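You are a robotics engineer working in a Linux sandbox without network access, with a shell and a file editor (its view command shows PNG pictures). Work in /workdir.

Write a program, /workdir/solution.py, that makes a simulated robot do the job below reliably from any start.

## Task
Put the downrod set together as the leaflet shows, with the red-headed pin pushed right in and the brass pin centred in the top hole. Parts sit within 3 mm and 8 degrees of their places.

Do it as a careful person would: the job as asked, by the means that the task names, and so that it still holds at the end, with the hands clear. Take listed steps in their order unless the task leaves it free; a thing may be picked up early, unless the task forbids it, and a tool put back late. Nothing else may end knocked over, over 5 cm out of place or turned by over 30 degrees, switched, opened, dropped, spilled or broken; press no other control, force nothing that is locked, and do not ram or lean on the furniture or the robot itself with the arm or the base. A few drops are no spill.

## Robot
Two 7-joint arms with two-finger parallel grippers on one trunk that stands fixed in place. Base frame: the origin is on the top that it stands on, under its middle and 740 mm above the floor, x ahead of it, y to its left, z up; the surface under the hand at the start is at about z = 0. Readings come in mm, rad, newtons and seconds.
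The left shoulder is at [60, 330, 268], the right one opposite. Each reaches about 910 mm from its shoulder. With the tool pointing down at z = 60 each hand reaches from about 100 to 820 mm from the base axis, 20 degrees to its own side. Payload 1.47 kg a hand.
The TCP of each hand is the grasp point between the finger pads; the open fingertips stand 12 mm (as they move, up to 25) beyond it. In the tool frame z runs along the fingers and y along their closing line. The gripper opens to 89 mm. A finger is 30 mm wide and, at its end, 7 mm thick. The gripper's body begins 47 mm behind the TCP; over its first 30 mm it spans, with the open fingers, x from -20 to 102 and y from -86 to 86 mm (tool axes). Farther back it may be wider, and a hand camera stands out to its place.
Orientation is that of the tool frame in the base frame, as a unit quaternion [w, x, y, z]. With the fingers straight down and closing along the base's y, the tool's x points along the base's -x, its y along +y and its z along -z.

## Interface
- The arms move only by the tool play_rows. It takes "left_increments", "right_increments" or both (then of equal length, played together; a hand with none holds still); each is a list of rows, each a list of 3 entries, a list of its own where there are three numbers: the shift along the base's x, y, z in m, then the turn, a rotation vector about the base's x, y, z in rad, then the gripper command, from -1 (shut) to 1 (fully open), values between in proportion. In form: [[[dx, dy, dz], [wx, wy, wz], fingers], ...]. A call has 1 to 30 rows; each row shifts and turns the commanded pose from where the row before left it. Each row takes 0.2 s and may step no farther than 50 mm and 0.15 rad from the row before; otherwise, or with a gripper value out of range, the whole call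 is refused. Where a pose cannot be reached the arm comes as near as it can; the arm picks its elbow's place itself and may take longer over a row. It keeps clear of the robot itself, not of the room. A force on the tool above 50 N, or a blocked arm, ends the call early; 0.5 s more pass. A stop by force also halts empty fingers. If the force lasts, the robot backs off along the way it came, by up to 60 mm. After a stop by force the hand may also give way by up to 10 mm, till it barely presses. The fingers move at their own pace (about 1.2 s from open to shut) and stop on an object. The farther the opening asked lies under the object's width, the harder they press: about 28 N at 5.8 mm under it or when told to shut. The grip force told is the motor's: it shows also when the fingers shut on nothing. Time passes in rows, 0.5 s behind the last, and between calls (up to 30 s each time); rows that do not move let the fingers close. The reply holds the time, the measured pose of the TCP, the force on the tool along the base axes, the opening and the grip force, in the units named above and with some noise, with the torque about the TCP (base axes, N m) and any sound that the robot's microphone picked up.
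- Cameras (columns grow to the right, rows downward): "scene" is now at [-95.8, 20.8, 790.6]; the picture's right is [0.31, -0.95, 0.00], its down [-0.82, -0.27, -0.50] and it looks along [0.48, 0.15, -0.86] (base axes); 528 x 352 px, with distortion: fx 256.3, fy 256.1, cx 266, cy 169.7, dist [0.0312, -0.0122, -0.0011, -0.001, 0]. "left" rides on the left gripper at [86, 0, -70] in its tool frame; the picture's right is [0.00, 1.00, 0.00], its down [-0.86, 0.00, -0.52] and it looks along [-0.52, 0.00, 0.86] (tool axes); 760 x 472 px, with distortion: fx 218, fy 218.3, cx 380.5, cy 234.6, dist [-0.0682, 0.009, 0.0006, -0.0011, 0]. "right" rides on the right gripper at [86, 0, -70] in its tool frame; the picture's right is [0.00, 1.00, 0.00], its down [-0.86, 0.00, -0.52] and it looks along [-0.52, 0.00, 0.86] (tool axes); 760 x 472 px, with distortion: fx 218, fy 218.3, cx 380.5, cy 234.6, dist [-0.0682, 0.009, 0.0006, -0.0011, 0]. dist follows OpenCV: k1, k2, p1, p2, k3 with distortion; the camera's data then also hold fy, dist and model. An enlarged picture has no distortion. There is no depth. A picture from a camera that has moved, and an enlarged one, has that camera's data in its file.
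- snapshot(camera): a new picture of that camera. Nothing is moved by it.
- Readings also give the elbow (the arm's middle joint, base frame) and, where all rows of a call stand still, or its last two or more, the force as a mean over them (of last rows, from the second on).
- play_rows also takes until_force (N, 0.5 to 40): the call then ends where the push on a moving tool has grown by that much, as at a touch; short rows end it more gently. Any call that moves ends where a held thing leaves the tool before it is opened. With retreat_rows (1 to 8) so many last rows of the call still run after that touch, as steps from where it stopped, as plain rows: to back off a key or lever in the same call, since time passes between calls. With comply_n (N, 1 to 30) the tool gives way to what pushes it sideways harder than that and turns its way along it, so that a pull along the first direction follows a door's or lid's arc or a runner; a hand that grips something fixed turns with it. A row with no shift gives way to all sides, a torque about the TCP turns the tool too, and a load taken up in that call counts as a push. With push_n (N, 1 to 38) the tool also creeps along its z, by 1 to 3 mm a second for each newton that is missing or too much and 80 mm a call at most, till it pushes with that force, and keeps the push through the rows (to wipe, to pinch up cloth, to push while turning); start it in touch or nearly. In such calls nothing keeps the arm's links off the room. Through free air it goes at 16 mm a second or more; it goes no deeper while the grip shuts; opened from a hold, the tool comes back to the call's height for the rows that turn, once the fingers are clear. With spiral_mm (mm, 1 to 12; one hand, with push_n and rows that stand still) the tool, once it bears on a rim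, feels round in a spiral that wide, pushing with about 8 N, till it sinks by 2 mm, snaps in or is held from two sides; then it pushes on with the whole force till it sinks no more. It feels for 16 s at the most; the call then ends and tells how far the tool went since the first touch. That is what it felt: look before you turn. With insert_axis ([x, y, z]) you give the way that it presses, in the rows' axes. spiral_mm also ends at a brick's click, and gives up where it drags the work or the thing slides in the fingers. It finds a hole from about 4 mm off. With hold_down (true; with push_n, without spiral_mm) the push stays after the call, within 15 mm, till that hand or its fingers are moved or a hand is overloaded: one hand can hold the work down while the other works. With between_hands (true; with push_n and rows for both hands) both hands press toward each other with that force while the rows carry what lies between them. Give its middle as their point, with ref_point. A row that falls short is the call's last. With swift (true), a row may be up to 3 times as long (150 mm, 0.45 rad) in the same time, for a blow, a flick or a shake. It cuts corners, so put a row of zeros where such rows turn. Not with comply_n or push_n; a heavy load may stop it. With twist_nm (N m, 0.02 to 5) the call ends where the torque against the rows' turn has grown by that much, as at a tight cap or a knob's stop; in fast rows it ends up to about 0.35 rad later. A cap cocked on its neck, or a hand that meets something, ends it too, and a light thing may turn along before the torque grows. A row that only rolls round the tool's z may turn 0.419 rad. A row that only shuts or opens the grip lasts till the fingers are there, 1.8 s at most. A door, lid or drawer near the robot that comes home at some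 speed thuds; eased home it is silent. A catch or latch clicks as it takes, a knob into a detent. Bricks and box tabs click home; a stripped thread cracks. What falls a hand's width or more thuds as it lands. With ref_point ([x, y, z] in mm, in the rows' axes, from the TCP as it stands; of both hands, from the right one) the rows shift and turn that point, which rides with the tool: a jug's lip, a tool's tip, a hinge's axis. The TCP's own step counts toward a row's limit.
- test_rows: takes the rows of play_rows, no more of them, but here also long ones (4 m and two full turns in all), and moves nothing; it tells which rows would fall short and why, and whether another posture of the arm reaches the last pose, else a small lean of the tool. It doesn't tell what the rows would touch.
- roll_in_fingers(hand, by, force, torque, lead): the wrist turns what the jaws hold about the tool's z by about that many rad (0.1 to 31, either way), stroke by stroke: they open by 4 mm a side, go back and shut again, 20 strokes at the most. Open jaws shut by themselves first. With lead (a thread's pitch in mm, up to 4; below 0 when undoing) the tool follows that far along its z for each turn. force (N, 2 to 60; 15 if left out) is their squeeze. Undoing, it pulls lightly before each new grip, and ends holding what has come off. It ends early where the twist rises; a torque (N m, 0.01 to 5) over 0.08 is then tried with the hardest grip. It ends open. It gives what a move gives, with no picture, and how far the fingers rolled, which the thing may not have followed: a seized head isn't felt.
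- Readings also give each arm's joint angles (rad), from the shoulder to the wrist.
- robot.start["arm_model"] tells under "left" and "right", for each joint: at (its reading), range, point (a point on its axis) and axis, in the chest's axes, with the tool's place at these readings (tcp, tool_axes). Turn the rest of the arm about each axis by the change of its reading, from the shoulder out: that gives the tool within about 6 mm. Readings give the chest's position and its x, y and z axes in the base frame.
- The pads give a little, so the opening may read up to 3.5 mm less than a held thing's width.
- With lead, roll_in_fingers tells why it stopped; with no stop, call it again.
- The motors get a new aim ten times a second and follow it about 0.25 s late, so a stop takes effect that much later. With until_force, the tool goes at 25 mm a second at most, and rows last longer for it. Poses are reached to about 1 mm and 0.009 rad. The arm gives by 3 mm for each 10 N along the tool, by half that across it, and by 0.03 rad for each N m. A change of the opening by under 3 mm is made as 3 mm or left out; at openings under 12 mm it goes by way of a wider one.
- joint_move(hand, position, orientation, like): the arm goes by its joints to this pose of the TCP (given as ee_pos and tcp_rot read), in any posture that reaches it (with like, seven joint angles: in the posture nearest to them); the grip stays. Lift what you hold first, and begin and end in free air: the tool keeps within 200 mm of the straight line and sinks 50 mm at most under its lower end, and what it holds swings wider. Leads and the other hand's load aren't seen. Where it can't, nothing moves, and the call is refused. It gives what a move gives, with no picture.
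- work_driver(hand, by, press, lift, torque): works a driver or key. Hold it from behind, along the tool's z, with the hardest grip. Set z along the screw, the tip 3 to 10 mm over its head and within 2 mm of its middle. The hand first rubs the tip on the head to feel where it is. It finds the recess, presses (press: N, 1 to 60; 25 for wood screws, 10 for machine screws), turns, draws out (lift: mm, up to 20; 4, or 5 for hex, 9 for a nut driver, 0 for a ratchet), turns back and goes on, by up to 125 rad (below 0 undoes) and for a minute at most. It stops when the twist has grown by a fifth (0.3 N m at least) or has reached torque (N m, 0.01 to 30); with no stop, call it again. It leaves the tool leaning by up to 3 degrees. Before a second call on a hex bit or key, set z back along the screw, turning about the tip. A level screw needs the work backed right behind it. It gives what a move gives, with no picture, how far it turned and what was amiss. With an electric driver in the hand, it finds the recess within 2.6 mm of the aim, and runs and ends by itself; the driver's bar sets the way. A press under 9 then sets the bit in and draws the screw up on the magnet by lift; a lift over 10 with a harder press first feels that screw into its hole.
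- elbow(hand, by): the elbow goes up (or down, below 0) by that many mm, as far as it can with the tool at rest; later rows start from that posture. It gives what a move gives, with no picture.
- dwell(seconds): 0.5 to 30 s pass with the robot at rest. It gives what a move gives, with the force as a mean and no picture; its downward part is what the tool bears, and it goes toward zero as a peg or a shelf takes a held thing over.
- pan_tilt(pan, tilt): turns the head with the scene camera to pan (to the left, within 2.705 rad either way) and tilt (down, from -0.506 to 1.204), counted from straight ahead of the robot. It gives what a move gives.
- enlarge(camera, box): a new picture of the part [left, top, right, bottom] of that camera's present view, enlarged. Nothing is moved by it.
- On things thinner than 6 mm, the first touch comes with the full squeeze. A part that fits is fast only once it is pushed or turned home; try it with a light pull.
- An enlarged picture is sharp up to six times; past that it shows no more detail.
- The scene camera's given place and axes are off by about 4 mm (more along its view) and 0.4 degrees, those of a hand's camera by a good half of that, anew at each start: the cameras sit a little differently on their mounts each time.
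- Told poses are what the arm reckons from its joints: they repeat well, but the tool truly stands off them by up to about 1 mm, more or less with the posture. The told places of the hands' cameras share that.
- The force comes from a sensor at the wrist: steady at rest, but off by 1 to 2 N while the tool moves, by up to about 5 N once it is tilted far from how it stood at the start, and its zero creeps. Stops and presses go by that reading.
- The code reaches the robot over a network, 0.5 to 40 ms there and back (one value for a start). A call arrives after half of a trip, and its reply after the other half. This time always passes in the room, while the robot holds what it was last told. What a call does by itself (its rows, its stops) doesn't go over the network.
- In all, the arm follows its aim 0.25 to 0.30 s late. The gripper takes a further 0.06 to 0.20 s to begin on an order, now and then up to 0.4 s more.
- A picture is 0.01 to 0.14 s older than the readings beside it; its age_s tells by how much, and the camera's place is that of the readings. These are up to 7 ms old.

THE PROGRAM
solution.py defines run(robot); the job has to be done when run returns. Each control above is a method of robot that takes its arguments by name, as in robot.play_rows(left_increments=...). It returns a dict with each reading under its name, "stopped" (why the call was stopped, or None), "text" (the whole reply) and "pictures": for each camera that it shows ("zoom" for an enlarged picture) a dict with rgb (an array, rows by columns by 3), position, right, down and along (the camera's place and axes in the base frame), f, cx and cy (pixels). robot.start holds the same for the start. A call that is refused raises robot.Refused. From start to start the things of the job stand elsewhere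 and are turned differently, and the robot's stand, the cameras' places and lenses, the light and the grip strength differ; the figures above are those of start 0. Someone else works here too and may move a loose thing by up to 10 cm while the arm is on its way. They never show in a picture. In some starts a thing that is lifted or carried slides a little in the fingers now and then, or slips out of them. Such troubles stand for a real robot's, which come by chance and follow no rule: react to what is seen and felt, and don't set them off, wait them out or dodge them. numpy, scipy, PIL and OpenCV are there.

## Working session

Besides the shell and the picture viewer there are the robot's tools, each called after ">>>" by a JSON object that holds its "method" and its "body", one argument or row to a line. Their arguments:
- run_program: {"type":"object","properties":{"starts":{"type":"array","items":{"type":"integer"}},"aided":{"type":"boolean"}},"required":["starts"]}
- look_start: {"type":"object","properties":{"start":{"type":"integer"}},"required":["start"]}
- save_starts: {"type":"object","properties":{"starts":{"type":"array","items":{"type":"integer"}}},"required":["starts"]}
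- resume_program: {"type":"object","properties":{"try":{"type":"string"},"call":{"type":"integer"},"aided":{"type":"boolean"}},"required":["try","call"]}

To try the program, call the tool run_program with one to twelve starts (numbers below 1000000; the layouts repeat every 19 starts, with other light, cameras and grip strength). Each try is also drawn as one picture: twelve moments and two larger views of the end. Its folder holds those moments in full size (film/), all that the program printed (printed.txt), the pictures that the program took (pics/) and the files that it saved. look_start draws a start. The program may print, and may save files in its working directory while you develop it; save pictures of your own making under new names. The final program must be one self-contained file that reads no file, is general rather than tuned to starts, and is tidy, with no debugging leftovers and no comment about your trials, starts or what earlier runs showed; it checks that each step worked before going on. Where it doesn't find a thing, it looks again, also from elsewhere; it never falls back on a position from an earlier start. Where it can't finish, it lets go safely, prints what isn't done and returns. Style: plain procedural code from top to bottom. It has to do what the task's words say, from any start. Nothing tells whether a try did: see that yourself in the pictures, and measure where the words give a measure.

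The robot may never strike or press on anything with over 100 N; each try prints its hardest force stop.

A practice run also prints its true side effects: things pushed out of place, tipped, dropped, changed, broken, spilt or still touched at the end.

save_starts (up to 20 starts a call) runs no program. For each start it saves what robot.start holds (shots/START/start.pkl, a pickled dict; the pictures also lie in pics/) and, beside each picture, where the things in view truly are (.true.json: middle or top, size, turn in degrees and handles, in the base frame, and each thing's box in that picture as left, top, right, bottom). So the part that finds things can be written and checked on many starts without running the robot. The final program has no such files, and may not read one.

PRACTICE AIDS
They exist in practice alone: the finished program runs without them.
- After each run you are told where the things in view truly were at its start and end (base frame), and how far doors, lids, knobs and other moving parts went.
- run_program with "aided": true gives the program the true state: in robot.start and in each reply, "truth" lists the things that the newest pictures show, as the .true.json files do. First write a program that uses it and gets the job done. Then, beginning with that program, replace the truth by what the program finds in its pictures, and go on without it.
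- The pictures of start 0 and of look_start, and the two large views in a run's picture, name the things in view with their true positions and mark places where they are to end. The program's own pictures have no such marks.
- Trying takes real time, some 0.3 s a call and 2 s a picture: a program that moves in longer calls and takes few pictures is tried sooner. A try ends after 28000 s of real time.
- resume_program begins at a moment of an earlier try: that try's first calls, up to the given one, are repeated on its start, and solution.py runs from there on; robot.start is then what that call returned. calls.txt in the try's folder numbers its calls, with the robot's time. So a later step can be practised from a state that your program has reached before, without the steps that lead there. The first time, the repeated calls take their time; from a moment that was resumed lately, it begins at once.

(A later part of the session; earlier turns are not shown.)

View /workdir/runs/052_start335/film.png

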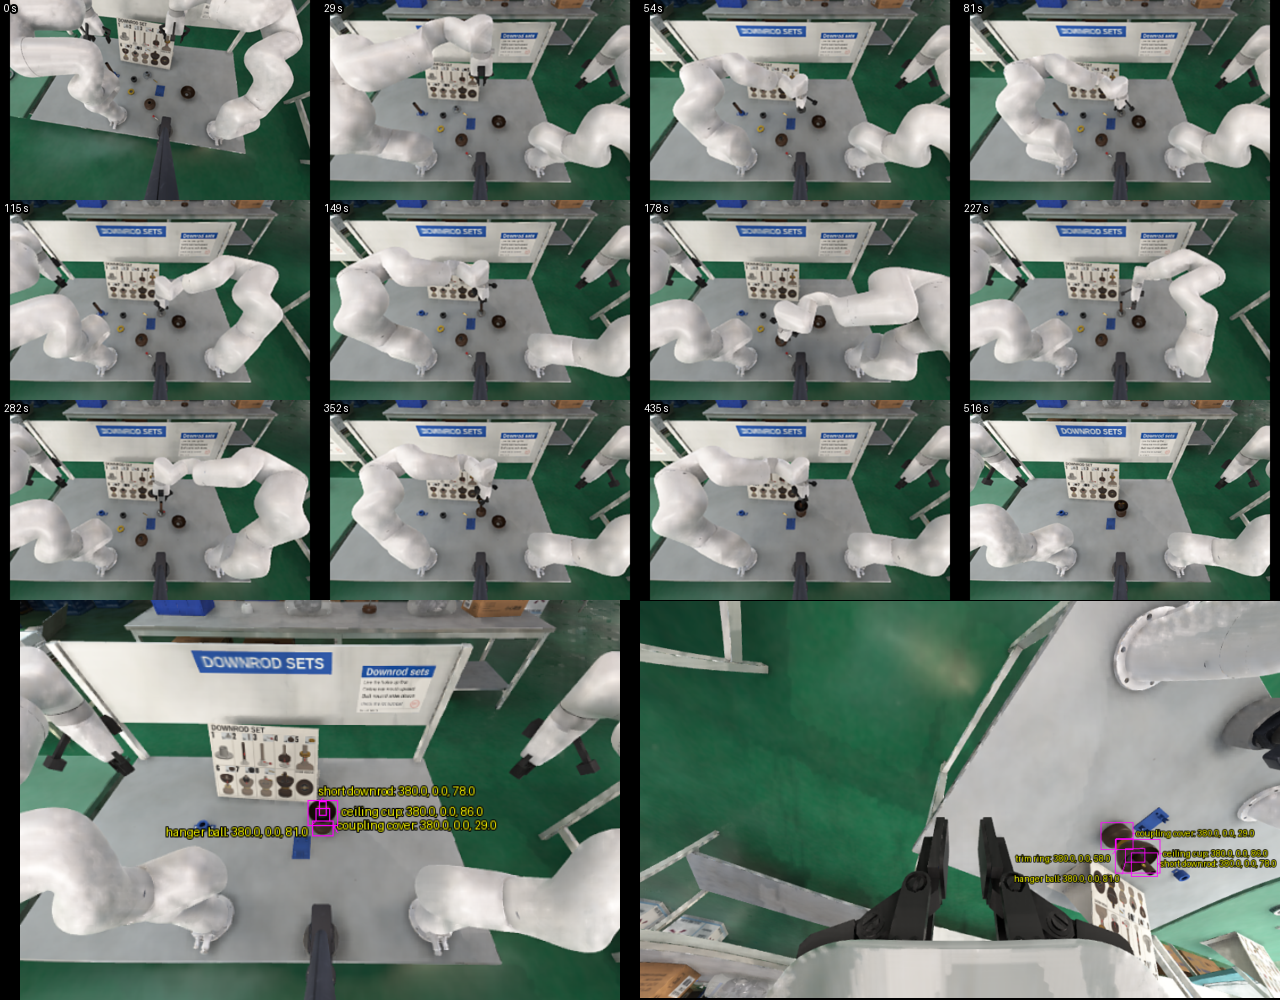

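View /workdir/runs/052_start326/film.png

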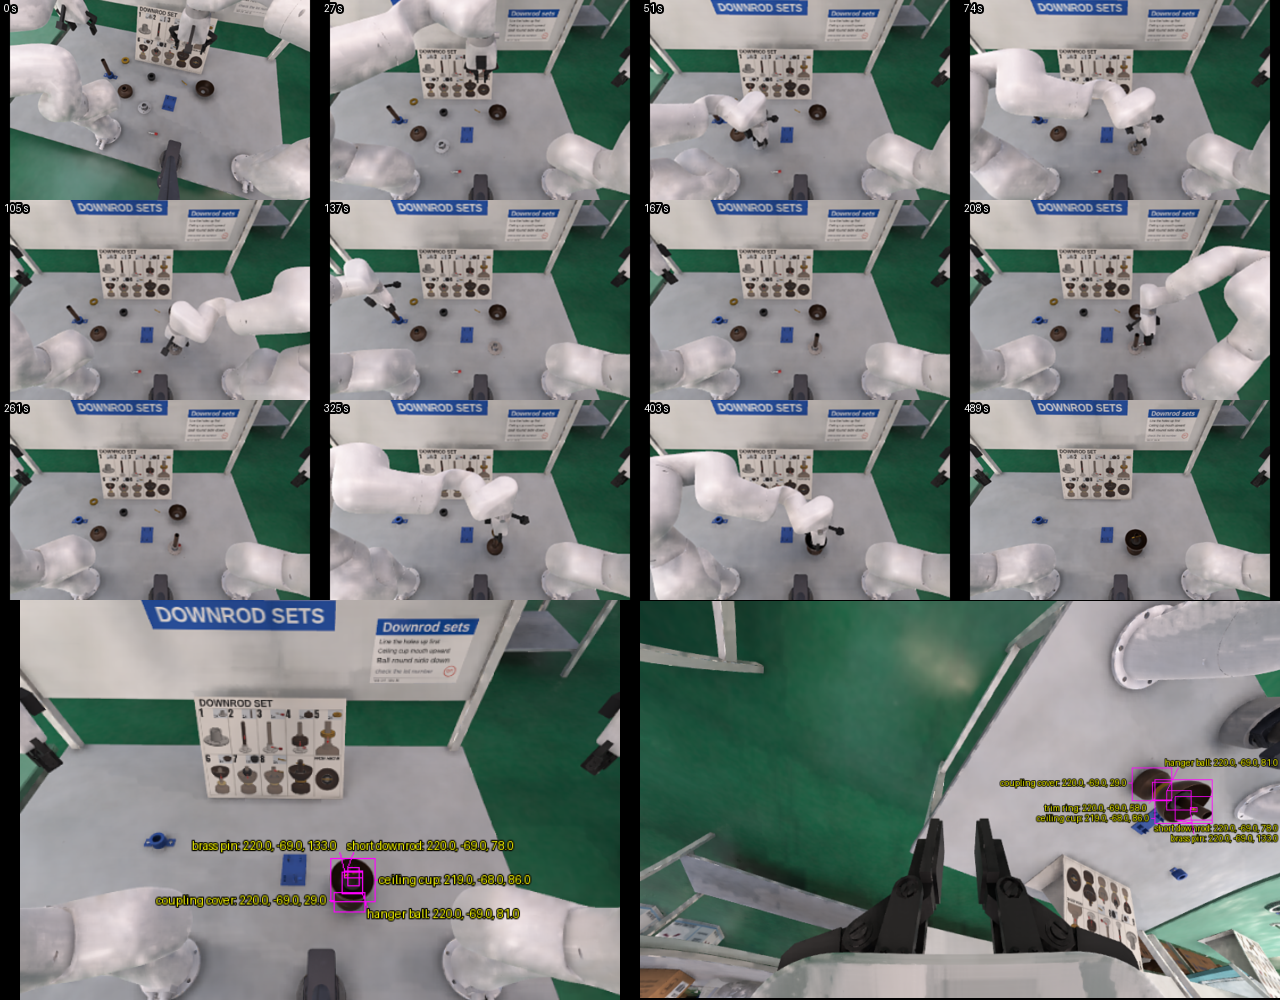

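>>> {"method": "run_program", "body": {
  "starts": [336,337,338,339,340,341,342,348]
}}

```text
start 336: the program ran to its end; ended at 476 s after 341 calls; force stops 0; side effects: none; picture: runs/053_start336/film.png
truly, at the start (base frame, mm): motor coupling middle [353.0, -120.0, 18.0], turned -72.0 degrees; short downrod middle [370.0, 155.0, 73.0], turned -60.0 degrees; red-headed pin middle [188.0, -163.0, 5.0], turned 27.0 degrees; coupling cover middle [283.0, 61.0, 23.0], turned -179.0 degrees; trim ring middle [138.0, 82.0, 6.0], turned 71.0 degrees; ceiling cup middle [222.0, -397.0, 23.0], turned -82.0 degrees; hanger ball middle [233.0, -89.0, 15.0], turned 157.0 degrees; brass pin middle [429.0, -201.0, 3.0], turned 5.0 degrees; downrod leaflet middle [598.0, -75.0, 133.0], turned -84.0 degrees
truly, at the end (base frame, mm): motor coupling middle [371.0, -65.0, 18.0], turned -91.0 degrees; short downrod middle [371.0, -65.0, 78.0], turned -92.0 degrees; coupling cover middle [371.0, -65.0, 29.0], turned 163.0 degrees; trim ring middle [371.0, -64.0, 58.0], turned 85.0 degrees; ceiling cup middle [372.0, -65.0, 86.0], turned -112.0 degrees; hanger ball middle [371.0, -65.0, 81.0], turned 127.0 degrees; brass pin middle [371.0, -64.0, 133.0], turned 86.0 degrees
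The downrod set is together.

start 337: the program ran to its end; ended at 902 s after 577 calls; force stops 0; side effects: none; picture: runs/053_start337/film.png
truly, at the start (base frame, mm): motor coupling middle [362.0, 53.0, 18.0], turned -4.0 degrees; short downrod middle [320.0, 455.0, 73.0], turned -60.0 degrees; red-headed pin middle [212.0, 76.0, 16.0], turned -90.0 degrees; coupling cover middle [207.0, 336.0, 23.0], turned -14.0 degrees; trim ring middle [250.0, 203.0, 6.0], turned -165.0 degrees; ceiling cup middle [118.0, 205.0, 23.0], turned -2.0 degrees; hanger ball middle [105.0, 61.0, 15.0], turned -130.0 degrees; brass pin middle [356.0, 189.0, 3.0], turned 53.0 degrees; downrod leaflet middle [554.0, 242.0, 133.0], turned -82.0 degrees
truly, at the end (base frame, mm): motor coupling middle [251.0, -111.0, 18.0], turned -76.0 degrees; short downrod middle [251.0, -111.0, 78.0], turned -76.0 degrees; red-headed pin middle [252.0, -116.0, 22.0], turned -77.0 degrees; coupling cover middle [250.0, -111.0, 29.0], turned -76.0 degrees; trim ring middle [250.0, -111.0, 58.0], turned 164.0 degrees; ceiling cup middle [250.0, -111.0, 86.0], turned 89.0 degrees; hanger ball middle [251.0, -111.0, 81.0], turned -135.0 degrees; brass pin middle [250.0, -111.0, 133.0], turned 105.0 degrees; downrod leaflet middle [554.0, 242.0, 133.0], turned -82.0 degrees
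coupling: the coupling was not where it was expected
hanger ball: the hanger ball slipped out of the fingers
hanger ball: the hanger ball would not go down
brass pin: the brass pin slipped out of the fingers
The downrod set is together.

start 338: the program ran to its end; ended at 586 s after 407 calls; force stops 0; side effects: none; picture: runs/053_start338/film.png
truly, at the start (base frame, mm): motor coupling middle [367.0, 138.0, 18.0], turned -14.0 degrees; short downrod middle [320.0, 405.0, 73.0], turned -60.0 degrees; red-headed pin middle [203.0, -74.0, 5.0], turned -59.0 degrees; coupling cover middle [190.0, 186.0, 23.0], turned -55.0 degrees; trim ring middle [86.0, 153.0, 6.0], turned -11.0 degrees; ceiling cup middle [93.0, -118.0, 23.0], turned 94.0 degrees; hanger ball middle [383.0, -8.0, 15.0], turned 18.0 degrees; brass pin middle [274.0, 128.0, 3.0], turned -62.0 degrees; downrod leaflet middle [579.0, 168.0, 133.0], turned -92.0 degrees
truly, at the end (base frame, mm): motor coupling middle [308.0, -140.0, 18.0], turned -59.0 degrees; short downrod middle [308.0, -140.0, 78.0], turned -59.0 degrees; red-headed pin middle [311.0, -144.0, 22.0], turned -59.0 degrees; coupling cover middle [308.0, -140.0, 29.0], turned -74.0 degrees; trim ring middle [308.0, -139.0, 58.0], turned -174.0 degrees; ceiling cup middle [308.0, -139.0, 86.0], turned 48.0 degrees; hanger ball middle [308.0, -139.0, 81.0], turned 33.0 degrees; brass pin middle [307.0, -139.0, 133.0], turned -58.0 degrees
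rod: the rod slipped out of the fingers
The downrod set is together.

start 339: the program ran to its end; ended at 513 s after 349 calls; force stops 0; side effects: none; picture: runs/053_start339/film.png
truly, at the start (base frame, mm): motor coupling middle [382.0, 180.0, 18.0], turned 32.0 degrees; short downrod middle [320.0, 405.0, 73.0], turned -60.0 degrees; red-headed pin middle [208.0, 95.0, 5.0], turned 8.0 degrees; coupling cover middle [169.0, 389.0, 23.0], turned 109.0 degrees; trim ring middle [75.0, 192.0, 6.0], turned 88.0 degrees; ceiling cup middle [332.0, -98.0, 23.0], turned -153.0 degrees; hanger ball middle [142.0, -26.0, 15.0], turned -99.0 degrees; brass pin middle [216.0, 204.0, 3.0], turned 76.0 degrees; downrod leaflet middle [585.0, 65.0, 133.0], turned -94.0 degrees
truly, at the end (base frame, mm): motor coupling middle [361.0, 140.0, 18.0], turned 61.0 degrees; short downrod middle [361.0, 140.0, 78.0], turned -120.0 degrees; red-headed pin middle [359.0, 136.0, 22.0], turned -120.0 degrees; coupling cover middle [361.0, 140.0, 29.0], turned 65.0 degrees; trim ring middle [361.0, 140.0, 58.0], turned 137.0 degrees; ceiling cup middle [361.0, 140.0, 86.0], turned -75.0 degrees; hanger ball middle [361.0, 140.0, 81.0], turned -54.0 degrees; brass pin middle [361.0, 140.0, 133.0], turned -120.0 degrees
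coupling: the coupling slipped out of the fingers
The downrod set is together.

start 340: the program ran to its end; ended at 445 s after 308 calls; force stops 0; side effects: none; picture: runs/053_start340/film.png
truly, at the start (base frame, mm): motor coupling middle [191.0, 104.0, 18.0], turned 108.0 degrees; short downrod middle [370.0, 355.0, 73.0], turned -60.0 degrees; red-headed pin middle [172.0, -18.0, 5.0], turned 27.0 degrees; coupling cover middle [217.0, 219.0, 23.0], turned 30.0 degrees; trim ring middle [345.0, 209.0, 6.0], turned -10.0 degrees; ceiling cup middle [219.0, -118.0, 23.0], turned 66.0 degrees; hanger ball middle [424.0, 114.0, 15.0], turned -2.0 degrees; brass pin middle [333.0, 136.0, 3.0], turned -95.0 degrees; downrod leaflet middle [593.0, 36.0, 133.0], turned -98.0 degrees
truly, at the end (base frame, mm): motor coupling middle [195.0, 85.0, 18.0], turned 30.0 degrees; short downrod middle [195.0, 85.0, 78.0], turned -150.0 degrees; red-headed pin middle [199.0, 88.0, 22.0], turned 30.0 degrees; coupling cover middle [195.0, 85.0, 29.0], turned -23.0 degrees; trim ring middle [195.0, 86.0, 58.0], turned -73.0 degrees; ceiling cup middle [285.0, -53.0, 32.0], turned -155.0 degrees; hanger ball middle [424.0, 114.0, 15.0], turned -2.0 degrees; brass pin middle [333.0, 136.0, 3.0], turned -95.0 degrees
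cover: the cover slipped out of the fingers
ceiling cup: the ceiling cup slipped out of the fingers
ceiling cup: the ceiling cup lies mouth down, where it is too wide for the fingers
ceiling cup: the ceiling cup lies mouth down, where it is too wide for the fingers
ceiling cup: the ceiling cup lies mouth down, where it is too wide for the fingers
ceiling cup: the ceiling cup lies mouth down, where it is too wide for the fingers
ceiling cup: the ceiling cup lies mouth down, where it is too wide for the fingers
ceiling cup: the ceiling cup lies mouth down, where it is too wide for the fingers
ceiling cup: the ceiling cup lies mouth down, where it is too wide for the fingers
ceiling cup: the ceiling cup lies mouth down, where it is too wide for the fingers
Not done: ceiling cup, hanger ball, brass pin

start 341: the program ran to its end; ended at 456 s after 320 calls; force stops 0; side effects: none; picture: runs/053_start341/film.png
truly, at the start (base frame, mm): motor coupling middle [323.0, -20.0, 18.0], turned 124.0 degrees; short downrod middle [370.0, 255.0, 73.0], turned -60.0 degrees; red-headed pin middle [158.0, -212.0, 5.0], turned 130.0 degrees; coupling cover middle [145.0, 72.0, 23.0], turned 5.0 degrees; trim ring middle [416.0, 322.0, 6.0], turned -20.0 degrees; ceiling cup middle [370.0, -281.0, 23.0], turned 81.0 degrees; hanger ball middle [252.0, 73.0, 15.0], turned 74.0 degrees; brass pin middle [332.0, -117.0, 6.0], turned -94.0 degrees; downrod leaflet middle [608.0, 120.0, 133.0], turned -98.0 degrees
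truly, at the end (base frame, mm): motor coupling middle [382.0, 111.0, 18.0], turned -134.0 degrees; short downrod middle [382.0, 111.0, 78.0], turned -134.0 degrees; coupling cover middle [382.0, 111.0, 29.0], turned 41.0 degrees; trim ring middle [382.0, 112.0, 58.0], turned -73.0 degrees; ceiling cup middle [381.0, 111.0, 86.0], turned -160.0 degrees; hanger ball middle [382.0, 112.0, 81.0], turned 75.0 degrees; brass pin middle [382.0, 112.0, 133.0], turned 46.0 degrees
The downrod set is together.

start 342: the program ran to its end; ended at 495 s after 355 calls; force stops 0; side effects: none; picture: runs/053_start342/film.png
truly, at the start (base frame, mm): motor coupling middle [408.0, 221.0, 18.0], turned -171.0 degrees; short downrod middle [370.0, 405.0, 73.0], turned -60.0 degrees; red-headed pin middle [428.0, 70.0, 5.0], turned -121.0 degrees; coupling cover middle [204.0, 430.0, 23.0], turned 135.0 degrees; trim ring middle [300.0, 315.0, 6.0], turned 62.0 degrees; ceiling cup middle [410.0, -83.0, 23.0], turned -43.0 degrees; hanger ball middle [190.0, 142.0, 15.0], turned -90.0 degrees; brass pin middle [302.0, 54.0, 6.0], turned -131.0 degrees; downrod leaflet middle [613.0, 196.0, 133.0], turned -93.0 degrees
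truly, at the end (base frame, mm): motor coupling middle [244.0, -162.0, 18.0], turned 120.0 degrees; short downrod middle [244.0, -163.0, 78.0], turned -59.0 degrees; red-headed pin middle [241.0, -158.0, 22.0], turned 120.0 degrees; coupling cover middle [244.0, -163.0, 29.0], turned 15.0 degrees; trim ring middle [244.0, -163.0, 58.0], turned 2.0 degrees; ceiling cup middle [244.0, -162.0, 86.0], turned -88.0 degrees; hanger ball middle [244.0, -163.0, 81.0], turned -89.0 degrees; brass pin middle [244.0, -162.0, 133.0], turned -60.0 degrees
The downrod set is together.

start 348: the program ran to its end; ended at 504 s after 363 calls; force stops 0; side effects: none; picture: runs/053_start348/film.png
truly, at the start (base frame, mm): motor coupling middle [439.0, -144.0, 18.0], turned 145.0 degrees; short downrod middle [223.0, 18.0, 73.0], turned -15.0 degrees; red-headed pin middle [322.0, -409.0, 5.0], turned 17.0 degrees; coupling cover middle [184.0, -273.0, 23.0], turned -128.0 degrees; trim ring middle [320.0, -35.0, 6.0], turned -58.0 degrees; ceiling cup middle [525.0, -385.0, 23.0], turned 124.0 degrees; hanger ball middle [557.0, -522.0, 15.0], turned 147.0 degrees; brass pin middle [310.0, -245.0, 3.0], turned 155.0 degrees; downrod leaflet middle [491.0, 54.0, 133.0], turned -46.0 degrees
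truly, at the end (base frame, mm): motor coupling middle [232.0, -118.0, 18.0], turned 135.0 degrees; short downrod middle [232.0, -118.0, 78.0], turned -46.0 degrees; red-headed pin middle [236.0, -122.0, 22.0], turned -46.0 degrees; coupling cover middle [233.0, -118.0, 29.0], turned -50.0 degrees; trim ring middle [232.0, -118.0, 58.0], turned -19.0 degrees; ceiling cup middle [233.0, -118.0, 86.0], turned 51.0 degrees; hanger ball middle [233.0, -118.0, 81.0], turned -77.0 degrees; brass pin middle [232.0, -118.0, 133.0], turned -45.0 degrees; downrod leaflet middle [491.0, 54.0, 133.0], turned -46.0 degrees
The downrod set is together.
```

View /workdir/runs/053_start340/film.png

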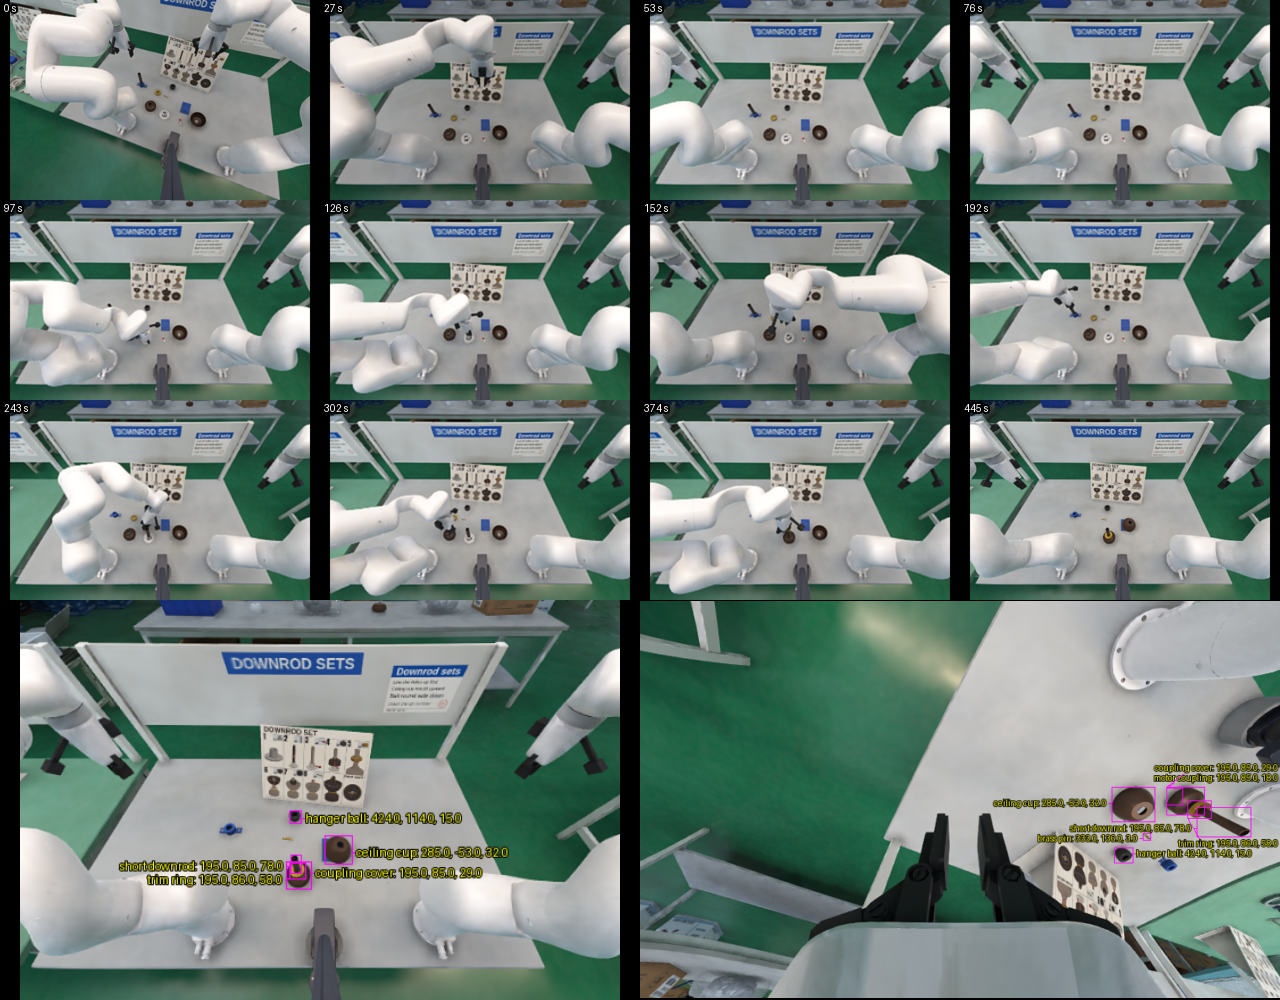

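```bash
cd /workdir && ls runs/053_start340/pics | grep png | tr '\n' ' '; sed -n 225,290p runs/053_start340/calls.txt | awk '{printf "%s:%s:%s ",$1,$2,$4}'; ls src_flip; diff src_flip/e_handling.py src_bak_049/e_handling.py | head -200
```

```text
000_left.png 000_right.png 000_scene.png 008_zoom.png 018_zoom.png 021_zoom.png 029_zoom.png 033_zoom.png 041_zoom.png 048_zoom.png 056_zoom.png 060_zoom.png 061_zoom.png 065_zoom.png 084_zoom.png 088_zoom.png 092_zoom.png 095_zoom.png 098_zoom.png 109_zoom.png 113_zoom.png 118_zoom.png 122_zoom.png 126_zoom.png 134_zoom.png 135_zoom.png 139_zoom.png 147_zoom.png 149_zoom.png 158_zoom.png 159_zoom.png 162_zoom.png 163_zoom.png 167_zoom.png 176_zoom.png 178_zoom.png 184_zoom.png 189_zoom.png 193_zoom.png 197_zoom.png 202_zoom.png 206_zoom.png 210_zoom.png 215_zoom.png 219_zoom.png 223_zoom.png 228_zoom.png 233_zoom.png 234_zoom.png 237_zoom.png 238_zoom.png 242_zoom.png 249_zoom.png 252_zoom.png 253_zoom.png 257_zoom.png 264_zoom.png 265_zoom.png 276_zoom.png 277_zoom.png 280_zoom.png 281_zoom.png 284_zoom.png 291_zoom.png 292_zoom.png 302_zoom.png 303_zoom.png 306_zoom.png 307_zoom.png 311_zoom.png 320_zoom.png 323_zoom.png 324_zoom.png 328_zoom.png 331_zoom.png 334_zoom.png 337_zoom.png 340_zoom.png 343_zoom.png 346_zoom.png 225:333.1:play_rows 226:333.2:test_rows 227:336.2:play_rows 228:336.2:enlarge 229:336.3:enlarge 230:338.4:play_rows 231:341.6:play_rows 232:344.3:play_rows 233:347.9:play_rows 234:349.4:play_rows 235:351.6:play_rows 236:351.6:test_rows 237:354.3:play_rows 238:354.4:enlarge 239:354.5:enlarge 240:354.9:test_rows 241:358.5:play_rows 242:358.5:enlarge 243:358.8:enlarge 244:359.2:test_rows 245:360.9:play_rows 246:360.9:enlarge 247:362.4:play_rows 248:365.3:play_rows 249:367.3:play_rows 250:368.9:play_rows 251:369.0:test_rows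 252:371.9:play_rows 253:372.0:enlarge 254:372.1:enlarge 255:373.9:play_rows 256:375.9:play_rows 257:378.6:play_rows 258:382.0:play_rows 259:383.8:play_rows 260:385.9:play_rows 261:385.9:test_rows 262:387.9:play_rows 263:387.9:enlarge 264:388.0:enlarge 265:388.7:test_rows 266:392.6:play_rows 267:392.7:enlarge 268:393.2:enlarge 269:393.7:test_rows 270:395.5:play_rows 271:395.5:enlarge 272:397.0:play_rows 273:399.8:play_rows 274:401.7:play_rows 275:403.3:play_rows 276:403.4:test_rows 277:404.9:play_rows 278:404.9:test_rows 279:406.3:play_rows 280:406.3:enlarge 281:410.2:test_rows 282:411.8:play_rows 283:411.8:enlarge 284:413.7:enlarge 285:415.1:test_rows 286:416.6:play_rows 287:416.6:enlarge 288:418.6:test_rows 289:419.8:play_rows 290:419.8:enlarge a_head.py
b_parts.py
c_vision.py
d_robot.py
e_handling.py
f_steps.py
199c199
<     """A cup that leans on something is still taken by its wall."""
---
>     """A cup that leans on something is still taken by its wall. One that seems upturned first gets a close look."""
201c201,203
<         raise Setback(f"the {TITLES[name]} lies mouth down")
---
>         if name in measured:
>             raise Setback(f"the {TITLES[name]} lies mouth down, where it is too wide for the fingers")
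>         origin, axes = flat(middle_of(name, (origin, axes))), LEVEL
305,308d306
<         if name == "cup" and parts[name][1][2, 2] < 0:
<             if not turn_cup_over(robot):
<                 rake(robot, name)
<             continue
523,599d520
< 
< 
< def rim_pinch(side, yaw, pitch):
<     """A pose that has a corner of the shut fingers near the upturned cup's rim, in the frame of its mouth."""
<     out = np.array([0.0, side, 0.0])
<     axes = turn([0, pitch, 0]) @ turn(0.35 * np.cross(UP, out)) @ tool_axes(yaw)
<     tips = block((-15, 15), (-7, 7), (fingertip(0), fingertip(0)), gap=99) @ axes.T
<     corner = tips[np.argmin(tips @ (UP + 2 * out))]
<     return flat((SHAPES["cup"]["radius"] + 10) * out - corner) + (1 - tips[:, 2].min()) * UP, axes
< 
< 
< def pinch_cost(frame, pinches, obstacles):
<     poses = {hand: compose(frame, pinch) for hand, pinch in pinches.items()}
<     cost = sum(strain(hand, pose) for hand, pose in poses.items())
<     room = clearance(poses.values(), hand_points(0), obstacles) if cost < np.inf else 0.0
<     return cost + max(15 - room, 0) if room > 3 else np.inf
< 
< 
< def turnovers():
<     """The ways for both hands to take the upturned cup to a spot and tip it a quarter turn, on to its dome.
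< 
<     Each has a cost, the hands' pinches and the poses that the cup's mouth goes through."""
<     mouth, obstacles = flat(middle_of("cup", parts["cup"])), obstacles_but("cup")
<     spots, twists = free_spots("cup", mouth), [turn(UP * angle) for angle in np.radians(np.arange(-60, 61, 15))]
<     for yaw, way, pitch in itertools.product((0, np.pi), (1, -1), (0.2, 0.5, 0.75, 0.95)):
<         pinches = {hand: rim_pinch(side, yaw, -way * pitch) for hand, side in SIDE.items()}
<         starts = [(0, (mouth, axes)) for axes in twists]
<         ends = [(0.3 * cramped, (spot + 56 * UP, axes @ turn([0, way * np.pi / 2, 0])))
<                 for (spot, cramped), axes in itertools.product(spots, twists[2:-2])]
<         starts, ends = [sorted(((cost + pinch_cost(frame, pinches, obstacles), frame) for cost, frame in frames),
<                                key=lambda rated: rated[0])[:2] for frames in (starts, ends)]
<         points = np.vstack([origin + hand_points(0) @ axes.T for origin, axes in pinches.values()]
<                            + [SHAPES["cup"]["skin"] * [1, 1, -1] + SHAPES["cup"]["height"] * UP])
<         for (first, start), (last, end) in itertools.product(starts, ends):
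<             for height in (80, 140, 220) if first + last < np.inf else ():
<                 up, down = [(flat(origin) + height * UP, axes) for origin, axes in (start, end)]
<                 if (clearance(straight(start, up) + straight(down, end), points, obstacles) > 0
<                         and clearance(straight(up, down), points, obstacles) > 10):
<                     yield first + last + 0.1 * height, pinches, [start, up, down, end]
<                     break
< 
< 
< def turn_cup_over(robot):
<     """Mouth down, the cup is too wide and too smooth for one hand, so both carry it between their fingertips.
< 
<     False if they cannot get round it where it lies."""
<     for _, pinches, frames in sorted(turnovers(), key=lambda plan: plan[0])[:8]:
<         way = frames[:1] + [frame for start, goal in zip(frames, frames[1:]) for frame in straight(start, goal)]
<         paths = {hand: [compose(frame, pinch) for frame in way] for hand, pinch in pinches.items()}
<         for hand in SIDE:
<             park(robot, hand)
<         jaws.update(left=0.0, right=0.0)
<         if (all(travel(robot, hand, shifted(path[0], 60 * UP), path[:1]) for hand, path in paths.items())
<                 and reachable(robot, paths)):
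<             break
<     else:
<         return False
<     forget("cup")
<     for hand, path in paths.items():
<         way_out[hand] = aim[hand]
<         if not feel(robot, hand, path[0], force=4) and aim[hand][0][2] > path[0][0][2] + 2:
<             raise Setback(f"the fingers touched something beside the {TITLES['cup']}")
<     for start, goal in zip(frames[:1] + frames, frames):
<         rows = [[((goal[0] - start[0]) / 25000).tolist(), (turn_between(start[1], goal[1]) / 25).tolist(), -1.0]] * 25
<         now.update(robot.play_rows(left_increments=rows, right_increments=rows, between_hands=True, push_n=5,
<                                    ref_point=(start[0] - pose_of("right")[0]).tolist()))
<         aim.update(left=pose_of("left"), right=pose_of("right"))
<         lost["cup"] = flat(aim["left"][0] + aim["right"][0]) / 2
<         if now["stopped"] or apart(aim["left"][0], aim["right"][0]) < SHAPES["cup"]["radius"] * 2 + 10:
<             break
<     for hand in SIDE:
<         out = unit(flat(aim[hand][0] - lost["cup"]))
<         way_out[hand] = shifted(aim[hand], 20 * out + 70 * UP)
<         move(robot, hand, shifted(aim[hand], 20 * out), step=5)
<     for hand in SIDE:
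<         back_off(robot, hand)
<     return True
```

```bash
cd /workdir && for d in runs/04[1-8]*; do echo "== $d: $(head -c 500 $d/printed.txt | tr '\n' '|')"; done 2>/dev/null | cut -c1-420; ls runs | grep -v "_start[0-9]*$" | head; cat dev/debug_resume.py | head -70
```

```text
== runs/042_start309: ceiling cup: the right arm fell short of its pose|ceiling cup: stopped in row 3 (right hand): the held thing left the tool; the commanded pose is now the measured one|ceiling cup: the fingers closed to 82 mm, not on the ceiling cup|ceiling cup: the left arm fell short of its pose|ceiling cup: stopped in row 3 (left hand): the held thing left the tool; the commanded pose is now the measured one|c
== runs/043_start309: pitch 0 gap 0 goal z 26.0|  down z [193.7 -41.8  34. ] w 89.2 gf 0.6 F [-0.42, 0.08, 0.02] stopped in row 15 (right hand): the force on the tool changed by as mu|  shut z [193.9 -41.1  37.2] w 86.8 gf 18.5 F [-1.52, -0.6, 5.6] |  shut z [193.9 -41.1  37.2] w 86.8 gf 18.1 F [-2.11, -0.64, 7.28] |  up 5 z [194.6 -40.3  43.2] w 81.6 gf 16.9 F [-2.05, -0.93, 8.63] |  up 20 z [194.5 -39.3  60.9] w 61
== runs/044_start309: [196.22 -41.17   0.  ]|left [196.22  33.54  26.96] [-0.   -0.41 -0.91] 5.108752315330767 22.273976350936145|right [ 196.22 -115.88   26.96] [ 0.    0.41 -0.91] 16.794823227810408 30.0|left True|right False|ceiling cup: the right arm fell short of its pose|[192.58 -41.79   0.  ]|left [192.58  32.92  26.96] [-0.   -0.41 -0.91] 6.185219919559349 24.638269278241985|right [ 192.58 -116.49   26.96] [ 
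== runs/045_start309: [196.29 -41.29   0.  ]|[(np.float64(-19.6), 90), (np.float64(-16.2), 75), (np.float64(-16.1), 105), (np.float64(-6.7), 120), (np.float64(1.8), 60), (np.float64(9.5), 135), (np.float64(15.5), 150), (np.float64(inf), 30), (np.float64(inf), 45)]|ang 90.0 [array([-0.61, -0.27, -0.75]), array([-0.61,  0.27, -0.75])]|pressed 10 [np.float64(5.84), np.float64(7.83)]|lift [199.5  22.   51.7] [ 198.7 -104
== runs/046_start309: [196.14 -41.     0.  ]|[(np.float64(-19.7), 90), (np.float64(-16.2), 75), (np.float64(-16.0), 105), (np.float64(-6.6), 120), (np.float64(1.8), 60), (np.float64(9.6), 135), (np.float64(15.7), 150), (np.float64(inf), 30), (np.float64(inf), 45)]|ang 90.0 [array([-0.61, -0.27, -0.75]), array([-0.61,  0.27, -0.75])]|press 5 [199.4  22.4  32.3] [ 199.5 -104.8   30. ] [0.1, 5.0, 2.1] [-0.3, -5.0, 1.8] 
== runs/047_start309: ceiling cup: the ceiling cup is not on its seat|ceiling cup: cannot find the ceiling cup|ceiling cup: cannot find the ceiling cup|Not done: ceiling cup, hanger ball, brass pin|
== runs/048_start0: start setback: the coupling slipped out of the fingers|start setback: the coupling slipped out of the fingers|start setback: the coupling was not where it was expected|['# [37] 0.68 mid [348.35  46.94  30.11] axis [0.38 0.18 0.91]', '# [37, 38] 0.70 mid [347.98  47.27  31.12] axis [0.39 0.18 0.9 ]'] takes 1 True 33s|['# [46] 0.69 mid [352.97  44.29  29.41] axis [0.36 0.   0.93]', '# [46, 47] 0.69 
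== runs/048_start1: start setback: the coupling slipped out of the fingers|['# [24] 0.66 mid [297.5  138.35  29.92] axis [0.41 0.   0.91]', '# [24, 25] 0.68 mid [296.95 138.62  31.43] axis [0.41 0.   0.91]'] takes 1 True 35s|['# [33] 0.60 mid [300.7  147.23  29.81] axis [0.36 0.03 0.93]', '# [33, 34] 0.63 mid [300.98 146.68  32.16] axis [0.37 0.08 0.93]'] takes 1 True 44s|
== runs/048_start2: ['# [20] 0.68 mid [347.87  96.61  30.08] axis [0.42 0.04 0.91]', '# [20, 21] 0.59 mid [348.09  95.26  32.66] axis [0.42 0.03 0.91]'] takes 1 True 44s|['# [29] 0.68 mid [353.9   97.3   29.32] axis [ 0.35 -0.04  0.94]', '# [29, 30] 0.70 mid [353.8   96.22  30.55] axis [ 0.36 -0.03  0.93]'] takes 1 True 30s|
== runs/048_start3: start setback: the coupling slipped out of the fingers|['# [28] 0.71 mid [349.65  92.72  29.8 ] axis [0.39 0.03 0.92]', '# [28, 29] 0.71 mid [349.49  92.95  30.43] axis [0.4  0.03 0.92]'] takes 1 True 33s|['# [37] 0.71 mid [354.15  94.12  29.22] axis [0.35 0.02 0.94]', '# [37, 38] 0.72 mid [353.79  94.39  30.14] axis [0.35 0.02 0.94]'] takes 1 True 34s|

# ---- development hooks
import pickle as _pk, sys as _sys, traceback as _tb, time as _time
_LOG=[]; _TXT=[]
np.set_printoptions(precision=2,suppress=True,linewidth=200)
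def _say(*a): _TXT.append(f"{now.get('time_s',0):6.1f} "+' '.join(str(x) for x in a))
def _caller(k=2):
    f=_sys._getframe(k); n=[]
    while f and len(n)<2:
        if not f.f_code.co_name.startswith(('<','_')): n.append(f.f_code.co_name) if f.f_code.co_name not in ('travel','go','first_reached','fit_load','play') else 0
        f=f.f_back
    return '<'.join(n)
_hv=hand_view
def hand_view(hand,picture):
    v=_hv(hand,picture)
    if '_log' not in picture:
        picture['_log']=dict(tag=_caller(3),h=hand,jpg=cv2.imencode('.jpg',picture['rgb'],[1,96])[1],draw={},i=len(_LOG)); _LOG.append(picture['_log'])
    picture['_log']['view']={k:x for k,x in v.items() if k!='rgb'}; v['log']=picture['_log']; return v
_fit=fit
def fit(name,views,pose,spread,reach,frame=LEVEL,pivot=0.0):
    p,s=_fit(name,views,pose,spread,reach,frame,pivot); c=_caller()
    if not c.startswith(("find_","any_att","quartered")):
        _say('  fit',name,c,'#',[v['log']['i'] for v in views],f'{s:.2f}','at',p[0],'d',frame.T@(p[0]-pose[0]),'rot',np.degrees(frame.T@turn_between(pose[1],p[1])),f'yaw {np.degrees(bearing(p[1][:,0])):.1f}')
        for v in views:
            v['log'].setdefault('fits',[]).append((name,pose,p,s))
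            old=v['log']['draw'].get(name)
            if old is None or not c.startswith('pin_offset') or s>old[1]:
                v['log']['draw'][name]=(traced(name,v,p,*outline(SHAPES[name],(v['eye']-p[0])@p[1]))[1],s)
    return p,s
_play=play
def play(robot,hand,path,**o):
    try: return _play(robot,hand,path,**o)
    finally: _say(hand[0],_caller(),len(path),pose_of(hand)[0],f'yaw {np.degrees(yaw_of(pose_of(hand)[1])):.0f} lean {np.degrees(np.arccos(min(1,-pose_of(hand)[1][2,2]))):.0f}','F',now[hand+'_force'],'w',now[hand+'_grip_width'],'q',np.round(now[hand+'_joint angles'],1),(now['stopped'] or '')[:90],now['text'][now['text'].find('sound'):][:60] if 'sound' in now['text'] else '')
_reach=reachable
def reachable(robot,paths):
    hand,path=list(paths.items())[0]; hand='+'.join(paths)
    class R:
        Refused=robot.Refused
        def test_rows(self,**k):
            r=robot.test_rows(**k); t=r['text']; _WHY[0]=t[t.find('('):].split(';')[0][:60]+f'/{len(list(k.values())[0])})'; return r
    _WHY=['refused']; ok=_reach(R(),paths)
    if not ok: _say('  unreachable',_WHY[0],hand,path[-1][0],f'yaw {np.degrees(yaw_of(path[-1][1])):.0f} lean {np.degrees(np.arccos(min(1,-path[-1][1][2,2]))):.0f}')
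    return ok
_scan=scan
def scan(robot,hand):
    old=dict(parts); _scan(robot,hand); _say('  scan #',len(_LOG)-1,{n:middle_of(n,p)[:2].round().tolist() for n,p in parts.items() if old.get(n) is not p},'rest' in world and (world['rest'][0][:2],round(np.degrees(bearing(world['rest'][1][:,0])))))
_cal=calibrate
def calibrate(robot,hand):
    r=_cal(robot,hand); _say('  cal',hand,cameras[hand]['mount']*[1,1,1,1e3,1e3,1e3],parts['coupling'][0],np.degrees(bearing(parts['coupling'][1][:,0]))); return r
_any=any_attitude
def any_attitude(name,views,point,yaw,reach,hints=()):
    p,s=_any(name,views,point,yaw,reach,hints); c=_caller()
    if s>0.45 or c.startswith('measure'): _say('  attitude',name,c,'#',[v['log']['i'] for v in views],f'{s:.2f}','mid',middle_of(name,p),'axis',p[1][:,2])
    if not c.startswith('find_') or s>0.45:
        for v in views: v['log']['draw'][name+str(round(s,2))]=(traced(name,v,p,*outline(SHAPES[name],(v['eye']-p[0])@p[1]))[1],s)
    return p,s
_steady=steady_force
def steady_force(robot,hand,goal):
    d=goal[0]-aim[hand][0]; f=_steady(robot,hand,goal); _TXT.pop(); _say('    step',d,'at',pose_of(hand)[0],'F',f); return f
_travel=travel
def travel(robot,hand,goal,then=()):
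    ok=_travel(robot,hand,goal,then); q=np.round(now[hand+'_joint angles'],1)
    if ok and str(q) not in _TXT[-1]: _say('  elbow',q,pose_of(hand)[0]-aim[hand][0])
    return ok
_take=take
def take(robot,hand,name,grasp):
    _say('  take',name,{k:round(float(grasp[k]),1) for k in('cost','room','direct')}); _take(robot,hand,name,grasp)
_step=do_step
def do_step(robot,name):
    _say('== STEP',name)
```

```bash
cd /workdir && grep -l "cup slipped" runs/*/printed.txt | while read f; do echo "$f: $(tail -1 $f)"; done; ls runs | wc -l
```

```text
runs/022_start8/printed.txt: Not done: brass pin
runs/022_start9/printed.txt: Not done: red-headed pin, cover, trim ring, ceiling cup, hanger ball, brass pin
runs/027_start26/printed.txt: ball [] takes 0 FAILED 2182s
runs/028_start36/printed.txt: ball ['axis [-0. -0. -1.]'] FAILED
runs/029_start39/printed.txt: The downrod set is together.
runs/029_start44/printed.txt: The downrod set is together.
runs/031_start51/printed.txt: The downrod set is together.
runs/031_start54/printed.txt: The downrod set is together.
runs/031_start59/printed.txt: The downrod set is together.
runs/034_start114/printed.txt: The downrod set is together.
runs/034_start118/printed.txt: The downrod set is together.
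runs/037_start118/printed.txt: The downrod set is together.
runs/038_start195/printed.txt: The downrod set is together.
runs/040_start309/printed.txt: Not done: ceiling cup, hanger ball, brass pin
runs/042_start309/printed.txt: Not done: ceiling cup, hanger ball, brass pin
runs/050_start315/printed.txt: The downrod set is together.
runs/052_start331/printed.txt: The downrod set is together.
runs/053_start340/printed.txt: Not done: ceiling cup, hanger ball, brass pin
251
```

```bash
cd /workdir && cat runs/043_start309/printed.txt | cut -c1-170; echo; cat runs/046_start309/printed.txt | cut -c1-200 | head -30; sed -n '70,140p' dev/debug_resume.py; ls dev
```

```text
pitch 0 gap 0 goal z 26.0
  down z [193.7 -41.8  34. ] w 89.2 gf 0.6 F [-0.42, 0.08, 0.02] stopped in row 15 (right hand): the force on the tool changed by as mu
  shut z [193.9 -41.1  37.2] w 86.8 gf 18.5 F [-1.52, -0.6, 5.6] 
  shut z [193.9 -41.1  37.2] w 86.8 gf 18.1 F [-2.11, -0.64, 7.28] 
  up 5 z [194.6 -40.3  43.2] w 81.6 gf 16.9 F [-2.05, -0.93, 8.63] 
  up 20 z [194.5 -39.3  60.9] w 61.6 gf 17.2 F [-1.8, -1.85, 13.97] 
pitch 0 gap 85 goal z 26.0
  down z [194.1 -41.5  32.8] w 88.8 gf 0.4 F [-0.3, 0.18, 0.09] stopped in row 15 (right hand): the force on the tool changed by as mu
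  shut z [194.3 -40.9  35.8] w 86.8 gf 19.2 F [-1.05, 0.01, 4.34] 
  shut z [194.3 -40.9  35.8] w 86.8 gf 19.4 F [-1.47, 0.3, 5.23] 
  up 5 z [194.1 -41.9  38.3] w 85.2 gf 0.9 F [-0.77, 0.12, 1.99] stopped in row 6 (right hand): the held thing left the tool; the comma
  up 20 z [194.6 -41.1  53.6] w 84.8 gf 0.0 F [-0.26, 0.01, -0.16] 
  back z [194.5 -41.   37.4] w 85.2 gf 0.8 F [-0.26, 0.01, -0.16] stopped in row 8 (right hand): the force on the tool changed by as muc
pitch 0.35 gap 0 goal z 28.7
  down z [196.  -46.9  38.9] w 88.8 gf 0.1 F [-0.27, 0.0, 0.07] stopped in row 15 (right hand): the force on the tool changed by as mu
  shut z [196.2 -46.2  41.5] w 85.6 gf 17.6 F [-0.95, -0.93, 4.71] 
  shut z [196.2 -46.1  41.5] w 85.6 gf 17.8 F [-1.27, -1.12, 6.5] 
  up 5 z [196.1 -45.4  47.3] w 80.8 gf 17.8 F [-1.07, -0.87, 6.11] 
  up 20 z [195.6 -44.4  65.8] w 60.0 gf 18.1 F [-2.28, -2.33, 13.59] 
pitch 0.75 gap 0 goal z 31.6
  down z [194.2 -43.1  55.8] w 88.8 gf 0.0 F [-0.19, -0.16, -0.1] stopped in row 12 (right hand): the force on the tool changed by as mu
  shut z [194.1 -41.9  59.1] w 72.0 gf 18.3 F [-1.63, -0.79, 6.94] 
  shut z [194.1 -41.9  59.2] w 72.0 gf 17.9 F [-1.42, -1.3, 10.22] 
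  up 5 z [193.7 -40.4  68.1] w 57.6 gf 17.2 F [-2.02, -0.05, 13.44] 
  up 20 z [194.6 -42.8  76. ] w 17.2 gf 1.7 F [-2.02, -0.05, 13.44] stopped in row 6 (right hand): the held thing left the tool; the comma
pitch 0.75 gap 85 goal z 31.6
  down z [193.4 -42.2  39.9] w 89.2 gf 0.0 F [-0.31, 0.05, -0.1] stopped in row 15 (right hand): the force on the tool changed by as mu
  shut z [194.  -42.6  41.8] w 87.6 gf 19.5 F [-1.33, 0.14, 5.44] 
  shut z [194.  -42.6  41.9] w 87.6 gf 19.4 F [-1.16, -0.03, 7.39] 
  up 5 z [194.4 -43.6  44.8] w 85.2 gf 0.0 F [-0.42, 0.14, 0.44] stopped in row 6 (right hand): the held thing left the tool; the comma
  up 20 z [194.3 -43.8  59.8] w 84.8 gf 0.1 F [-0.38, 0.02, 0.07] 
  back z [194.1 -42.   42.9] w 86.3 gf 3.1 F [-0.83, -0.87, 4.99] stopped in row 9 (right hand): the force on the tool changed by as muc
The downrod set is together.

[196.14 -41.     0.  ]
[(np.float64(-19.7), 90), (np.float64(-16.2), 75), (np.float64(-16.0), 105), (np.float64(-6.6), 120), (np.float64(1.8), 60), (np.float64(9.6), 135), (np.float64(15.7), 150), (np.float64(inf), 30), (np
ang 90.0 [array([-0.61, -0.27, -0.75]), array([-0.61,  0.27, -0.75])]
press 5 [199.4  22.4  32.3] [ 199.5 -104.8   30. ] [0.1, 5.0, 2.1] [-0.3, -5.0, 1.8] None 442.6
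lift 5 [199.2  22.3  92.5] [ 198.3 -104.8   91. ] [0.2, 5.9, 0.3] [-0.2, -4.8, -0.6] None 446.6
turn 5 [215.5  22.7  85.1] [ 214.5 -104.4   84.4] [-1.8, 5.7, 2.1] [-0.3, -5.3, -0.2] None 449.6
wait 5 [215.5  22.2  86. ] [ 214.3 -104.8   84.3] [-1.9, 5.0, 2.1] [-0.1, -4.4, -0.5] None 453.5
wait 3 [215.3  23.   85.3] [ 214.5 -104.7   84.7] [-1.6, 3.1, 2.2] [-0.3, -2.4, -0.4] None 457.5
wait 2 [215.3  22.7  85.3] [ 214.6 -105.3   84.4] [-1.5, 2.0, 2.2] [-0.2, -1.5, -0.3] None 461.5
wait 1.5 [215.3  22.7  85.3] [ 214.6 -105.3   84.4] [-1.6, 2.0, 2.1] [-0.1, -1.5, -0.2] None 467.5
wait 1.0 [215.3  23.2  86.2] [ 214.6 -105.2   84.4] [-1.6, 1.1, 2.2] [-0.1, -0.9, -0.3] None 473.4
The downrod set is together.
    _say('== STEP',name)
    try: _step(robot,name)
    except Setback as e: _say('!! SETBACK',e); raise
_run=run
def run(robot):
    try: _run(robot)
    finally:
        _pk.dump(_LOG,open('log.pkl','wb')); open('log.txt','w').write('\n'.join(_TXT)+'\n')
_go=go
def go(robot,hand,goal,then=()):
    n=len(_TXT); ok=_go(robot,hand,goal,then)
    if not ok and not (len(_TXT)>n and 'unreachable' in _TXT[-1]): _say('  no way',hand,goal[0],f'yaw {np.degrees(yaw_of(goal[1])):.0f} strain {strain(hand,goal):.0f} room {room_for(hand,[goal]):.1f} from room {room_for(hand,[aim[hand]]):.1f}')
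    return ok
_mr=make_room
def make_room(robot,name,poses,points):
    placed=poses[0][0]+points@poses[0][1].T
    _say('  make_room',name,poses[0][0],'leaflet',leaflet_gap(placed).min(),'boxes',box_gaps(placed,obstacles_but(name)).min(0),'low',placed[:,2].min(),{n:middle_of(n,p).round().tolist() for n,p in parts.items()})
    return _mr(robot,name,poses,points)
_begin=begin
def begin(robot):
    start=dict(robot.dwell(seconds=0.5)); start['pictures']={h:robot.snapshot(camera=h)['pictures'][h] for h in SIDE}
    class R:
        def __getattr__(s,k): return start if k=='start' else getattr(robot,k)
    _begin(R())
    o=np.array([244.5,173,0.]); A=turn(UP*np.radians(73))
    parts.update(coupling=(o,A),rod=(o+5*UP,A),cover=(o+6*UP,LEVEL),ring=(o+52.4*UP,LEVEL),red=(o+22*UP+20*A[:,0],axes_along(-A[:,0])))
    fitted.extend(['coupling','rod','red','cover','ring']); measured.add('coupling')
    for h in SIDE: cameras[h]['known']=True
    lost['cup']=np.array([230.,-40,20])
    world['holder']=np.array([370,355,0.])
    search(robot,['cup','ball','brass','rest'])
_step2=do_step
def do_step(robot,name):
    if name in ('cup',): _step2(robot,name)
_tco=turn_cup_over
def turn_cup_over(robot):
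    class R:
        def __getattr__(s,k): return getattr(robot,k)
        def play_rows(s,**k):
            r=robot.play_rows(**k)
            if k.get('between_hands'):
                _say('  both',r['left_ee_pos'],r['right_ee_pos'],r['left_force'],r['right_force'],r['stopped'],np.round(r['left_joint angles'],1),np.round(r['right_joint angles'],1)); robot.enlarge(camera='scene',box=[130,70,400,250])
            return r
    robot.pan_tilt(pan=0,tilt=1.1); _say('  flip at',middle_of('cup',parts['cup']))
    ok=_tco(R()); _say('  flipped',ok); robot.enlarge(camera='scene',box=[130,70,400,250]); return ok
base.py
build.sh
debug.py
debug_deep.py
debug_keep.py
debug_plain.py
debug_resume.py
debug_spot.py
exp_dome.py
exp_drop.py
exp_lean.py
exp_tumble.py
exp_two.py
feeds.py
final_037.py
final_040.py
final_049.py
final_052.py
final_e32.py
fk.py
layouts.py
meas.py
meas2.py
meas3.py
mont.py
mot.py
rect.py
shapes0.py
show.py
sub.py
survey_data.py
t2.py
t3.py
t4.py
t_315.py
t_att.py
t_ball.py
t_ball2.py
t_detect.py
t_elbow.py
t_fallen.py
t_flip.py
t_gap.py
t_load.py
t_load2.py
t_near.py
t_noise.py
t_place.py
t_refit.py
t_rest.py
t_rest_mc.py
t_restfit.py
t_restopt.py
t_rod.py
t_rod11.py
t_rod2.py
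t_scores.py
unused.py
vis.py
```

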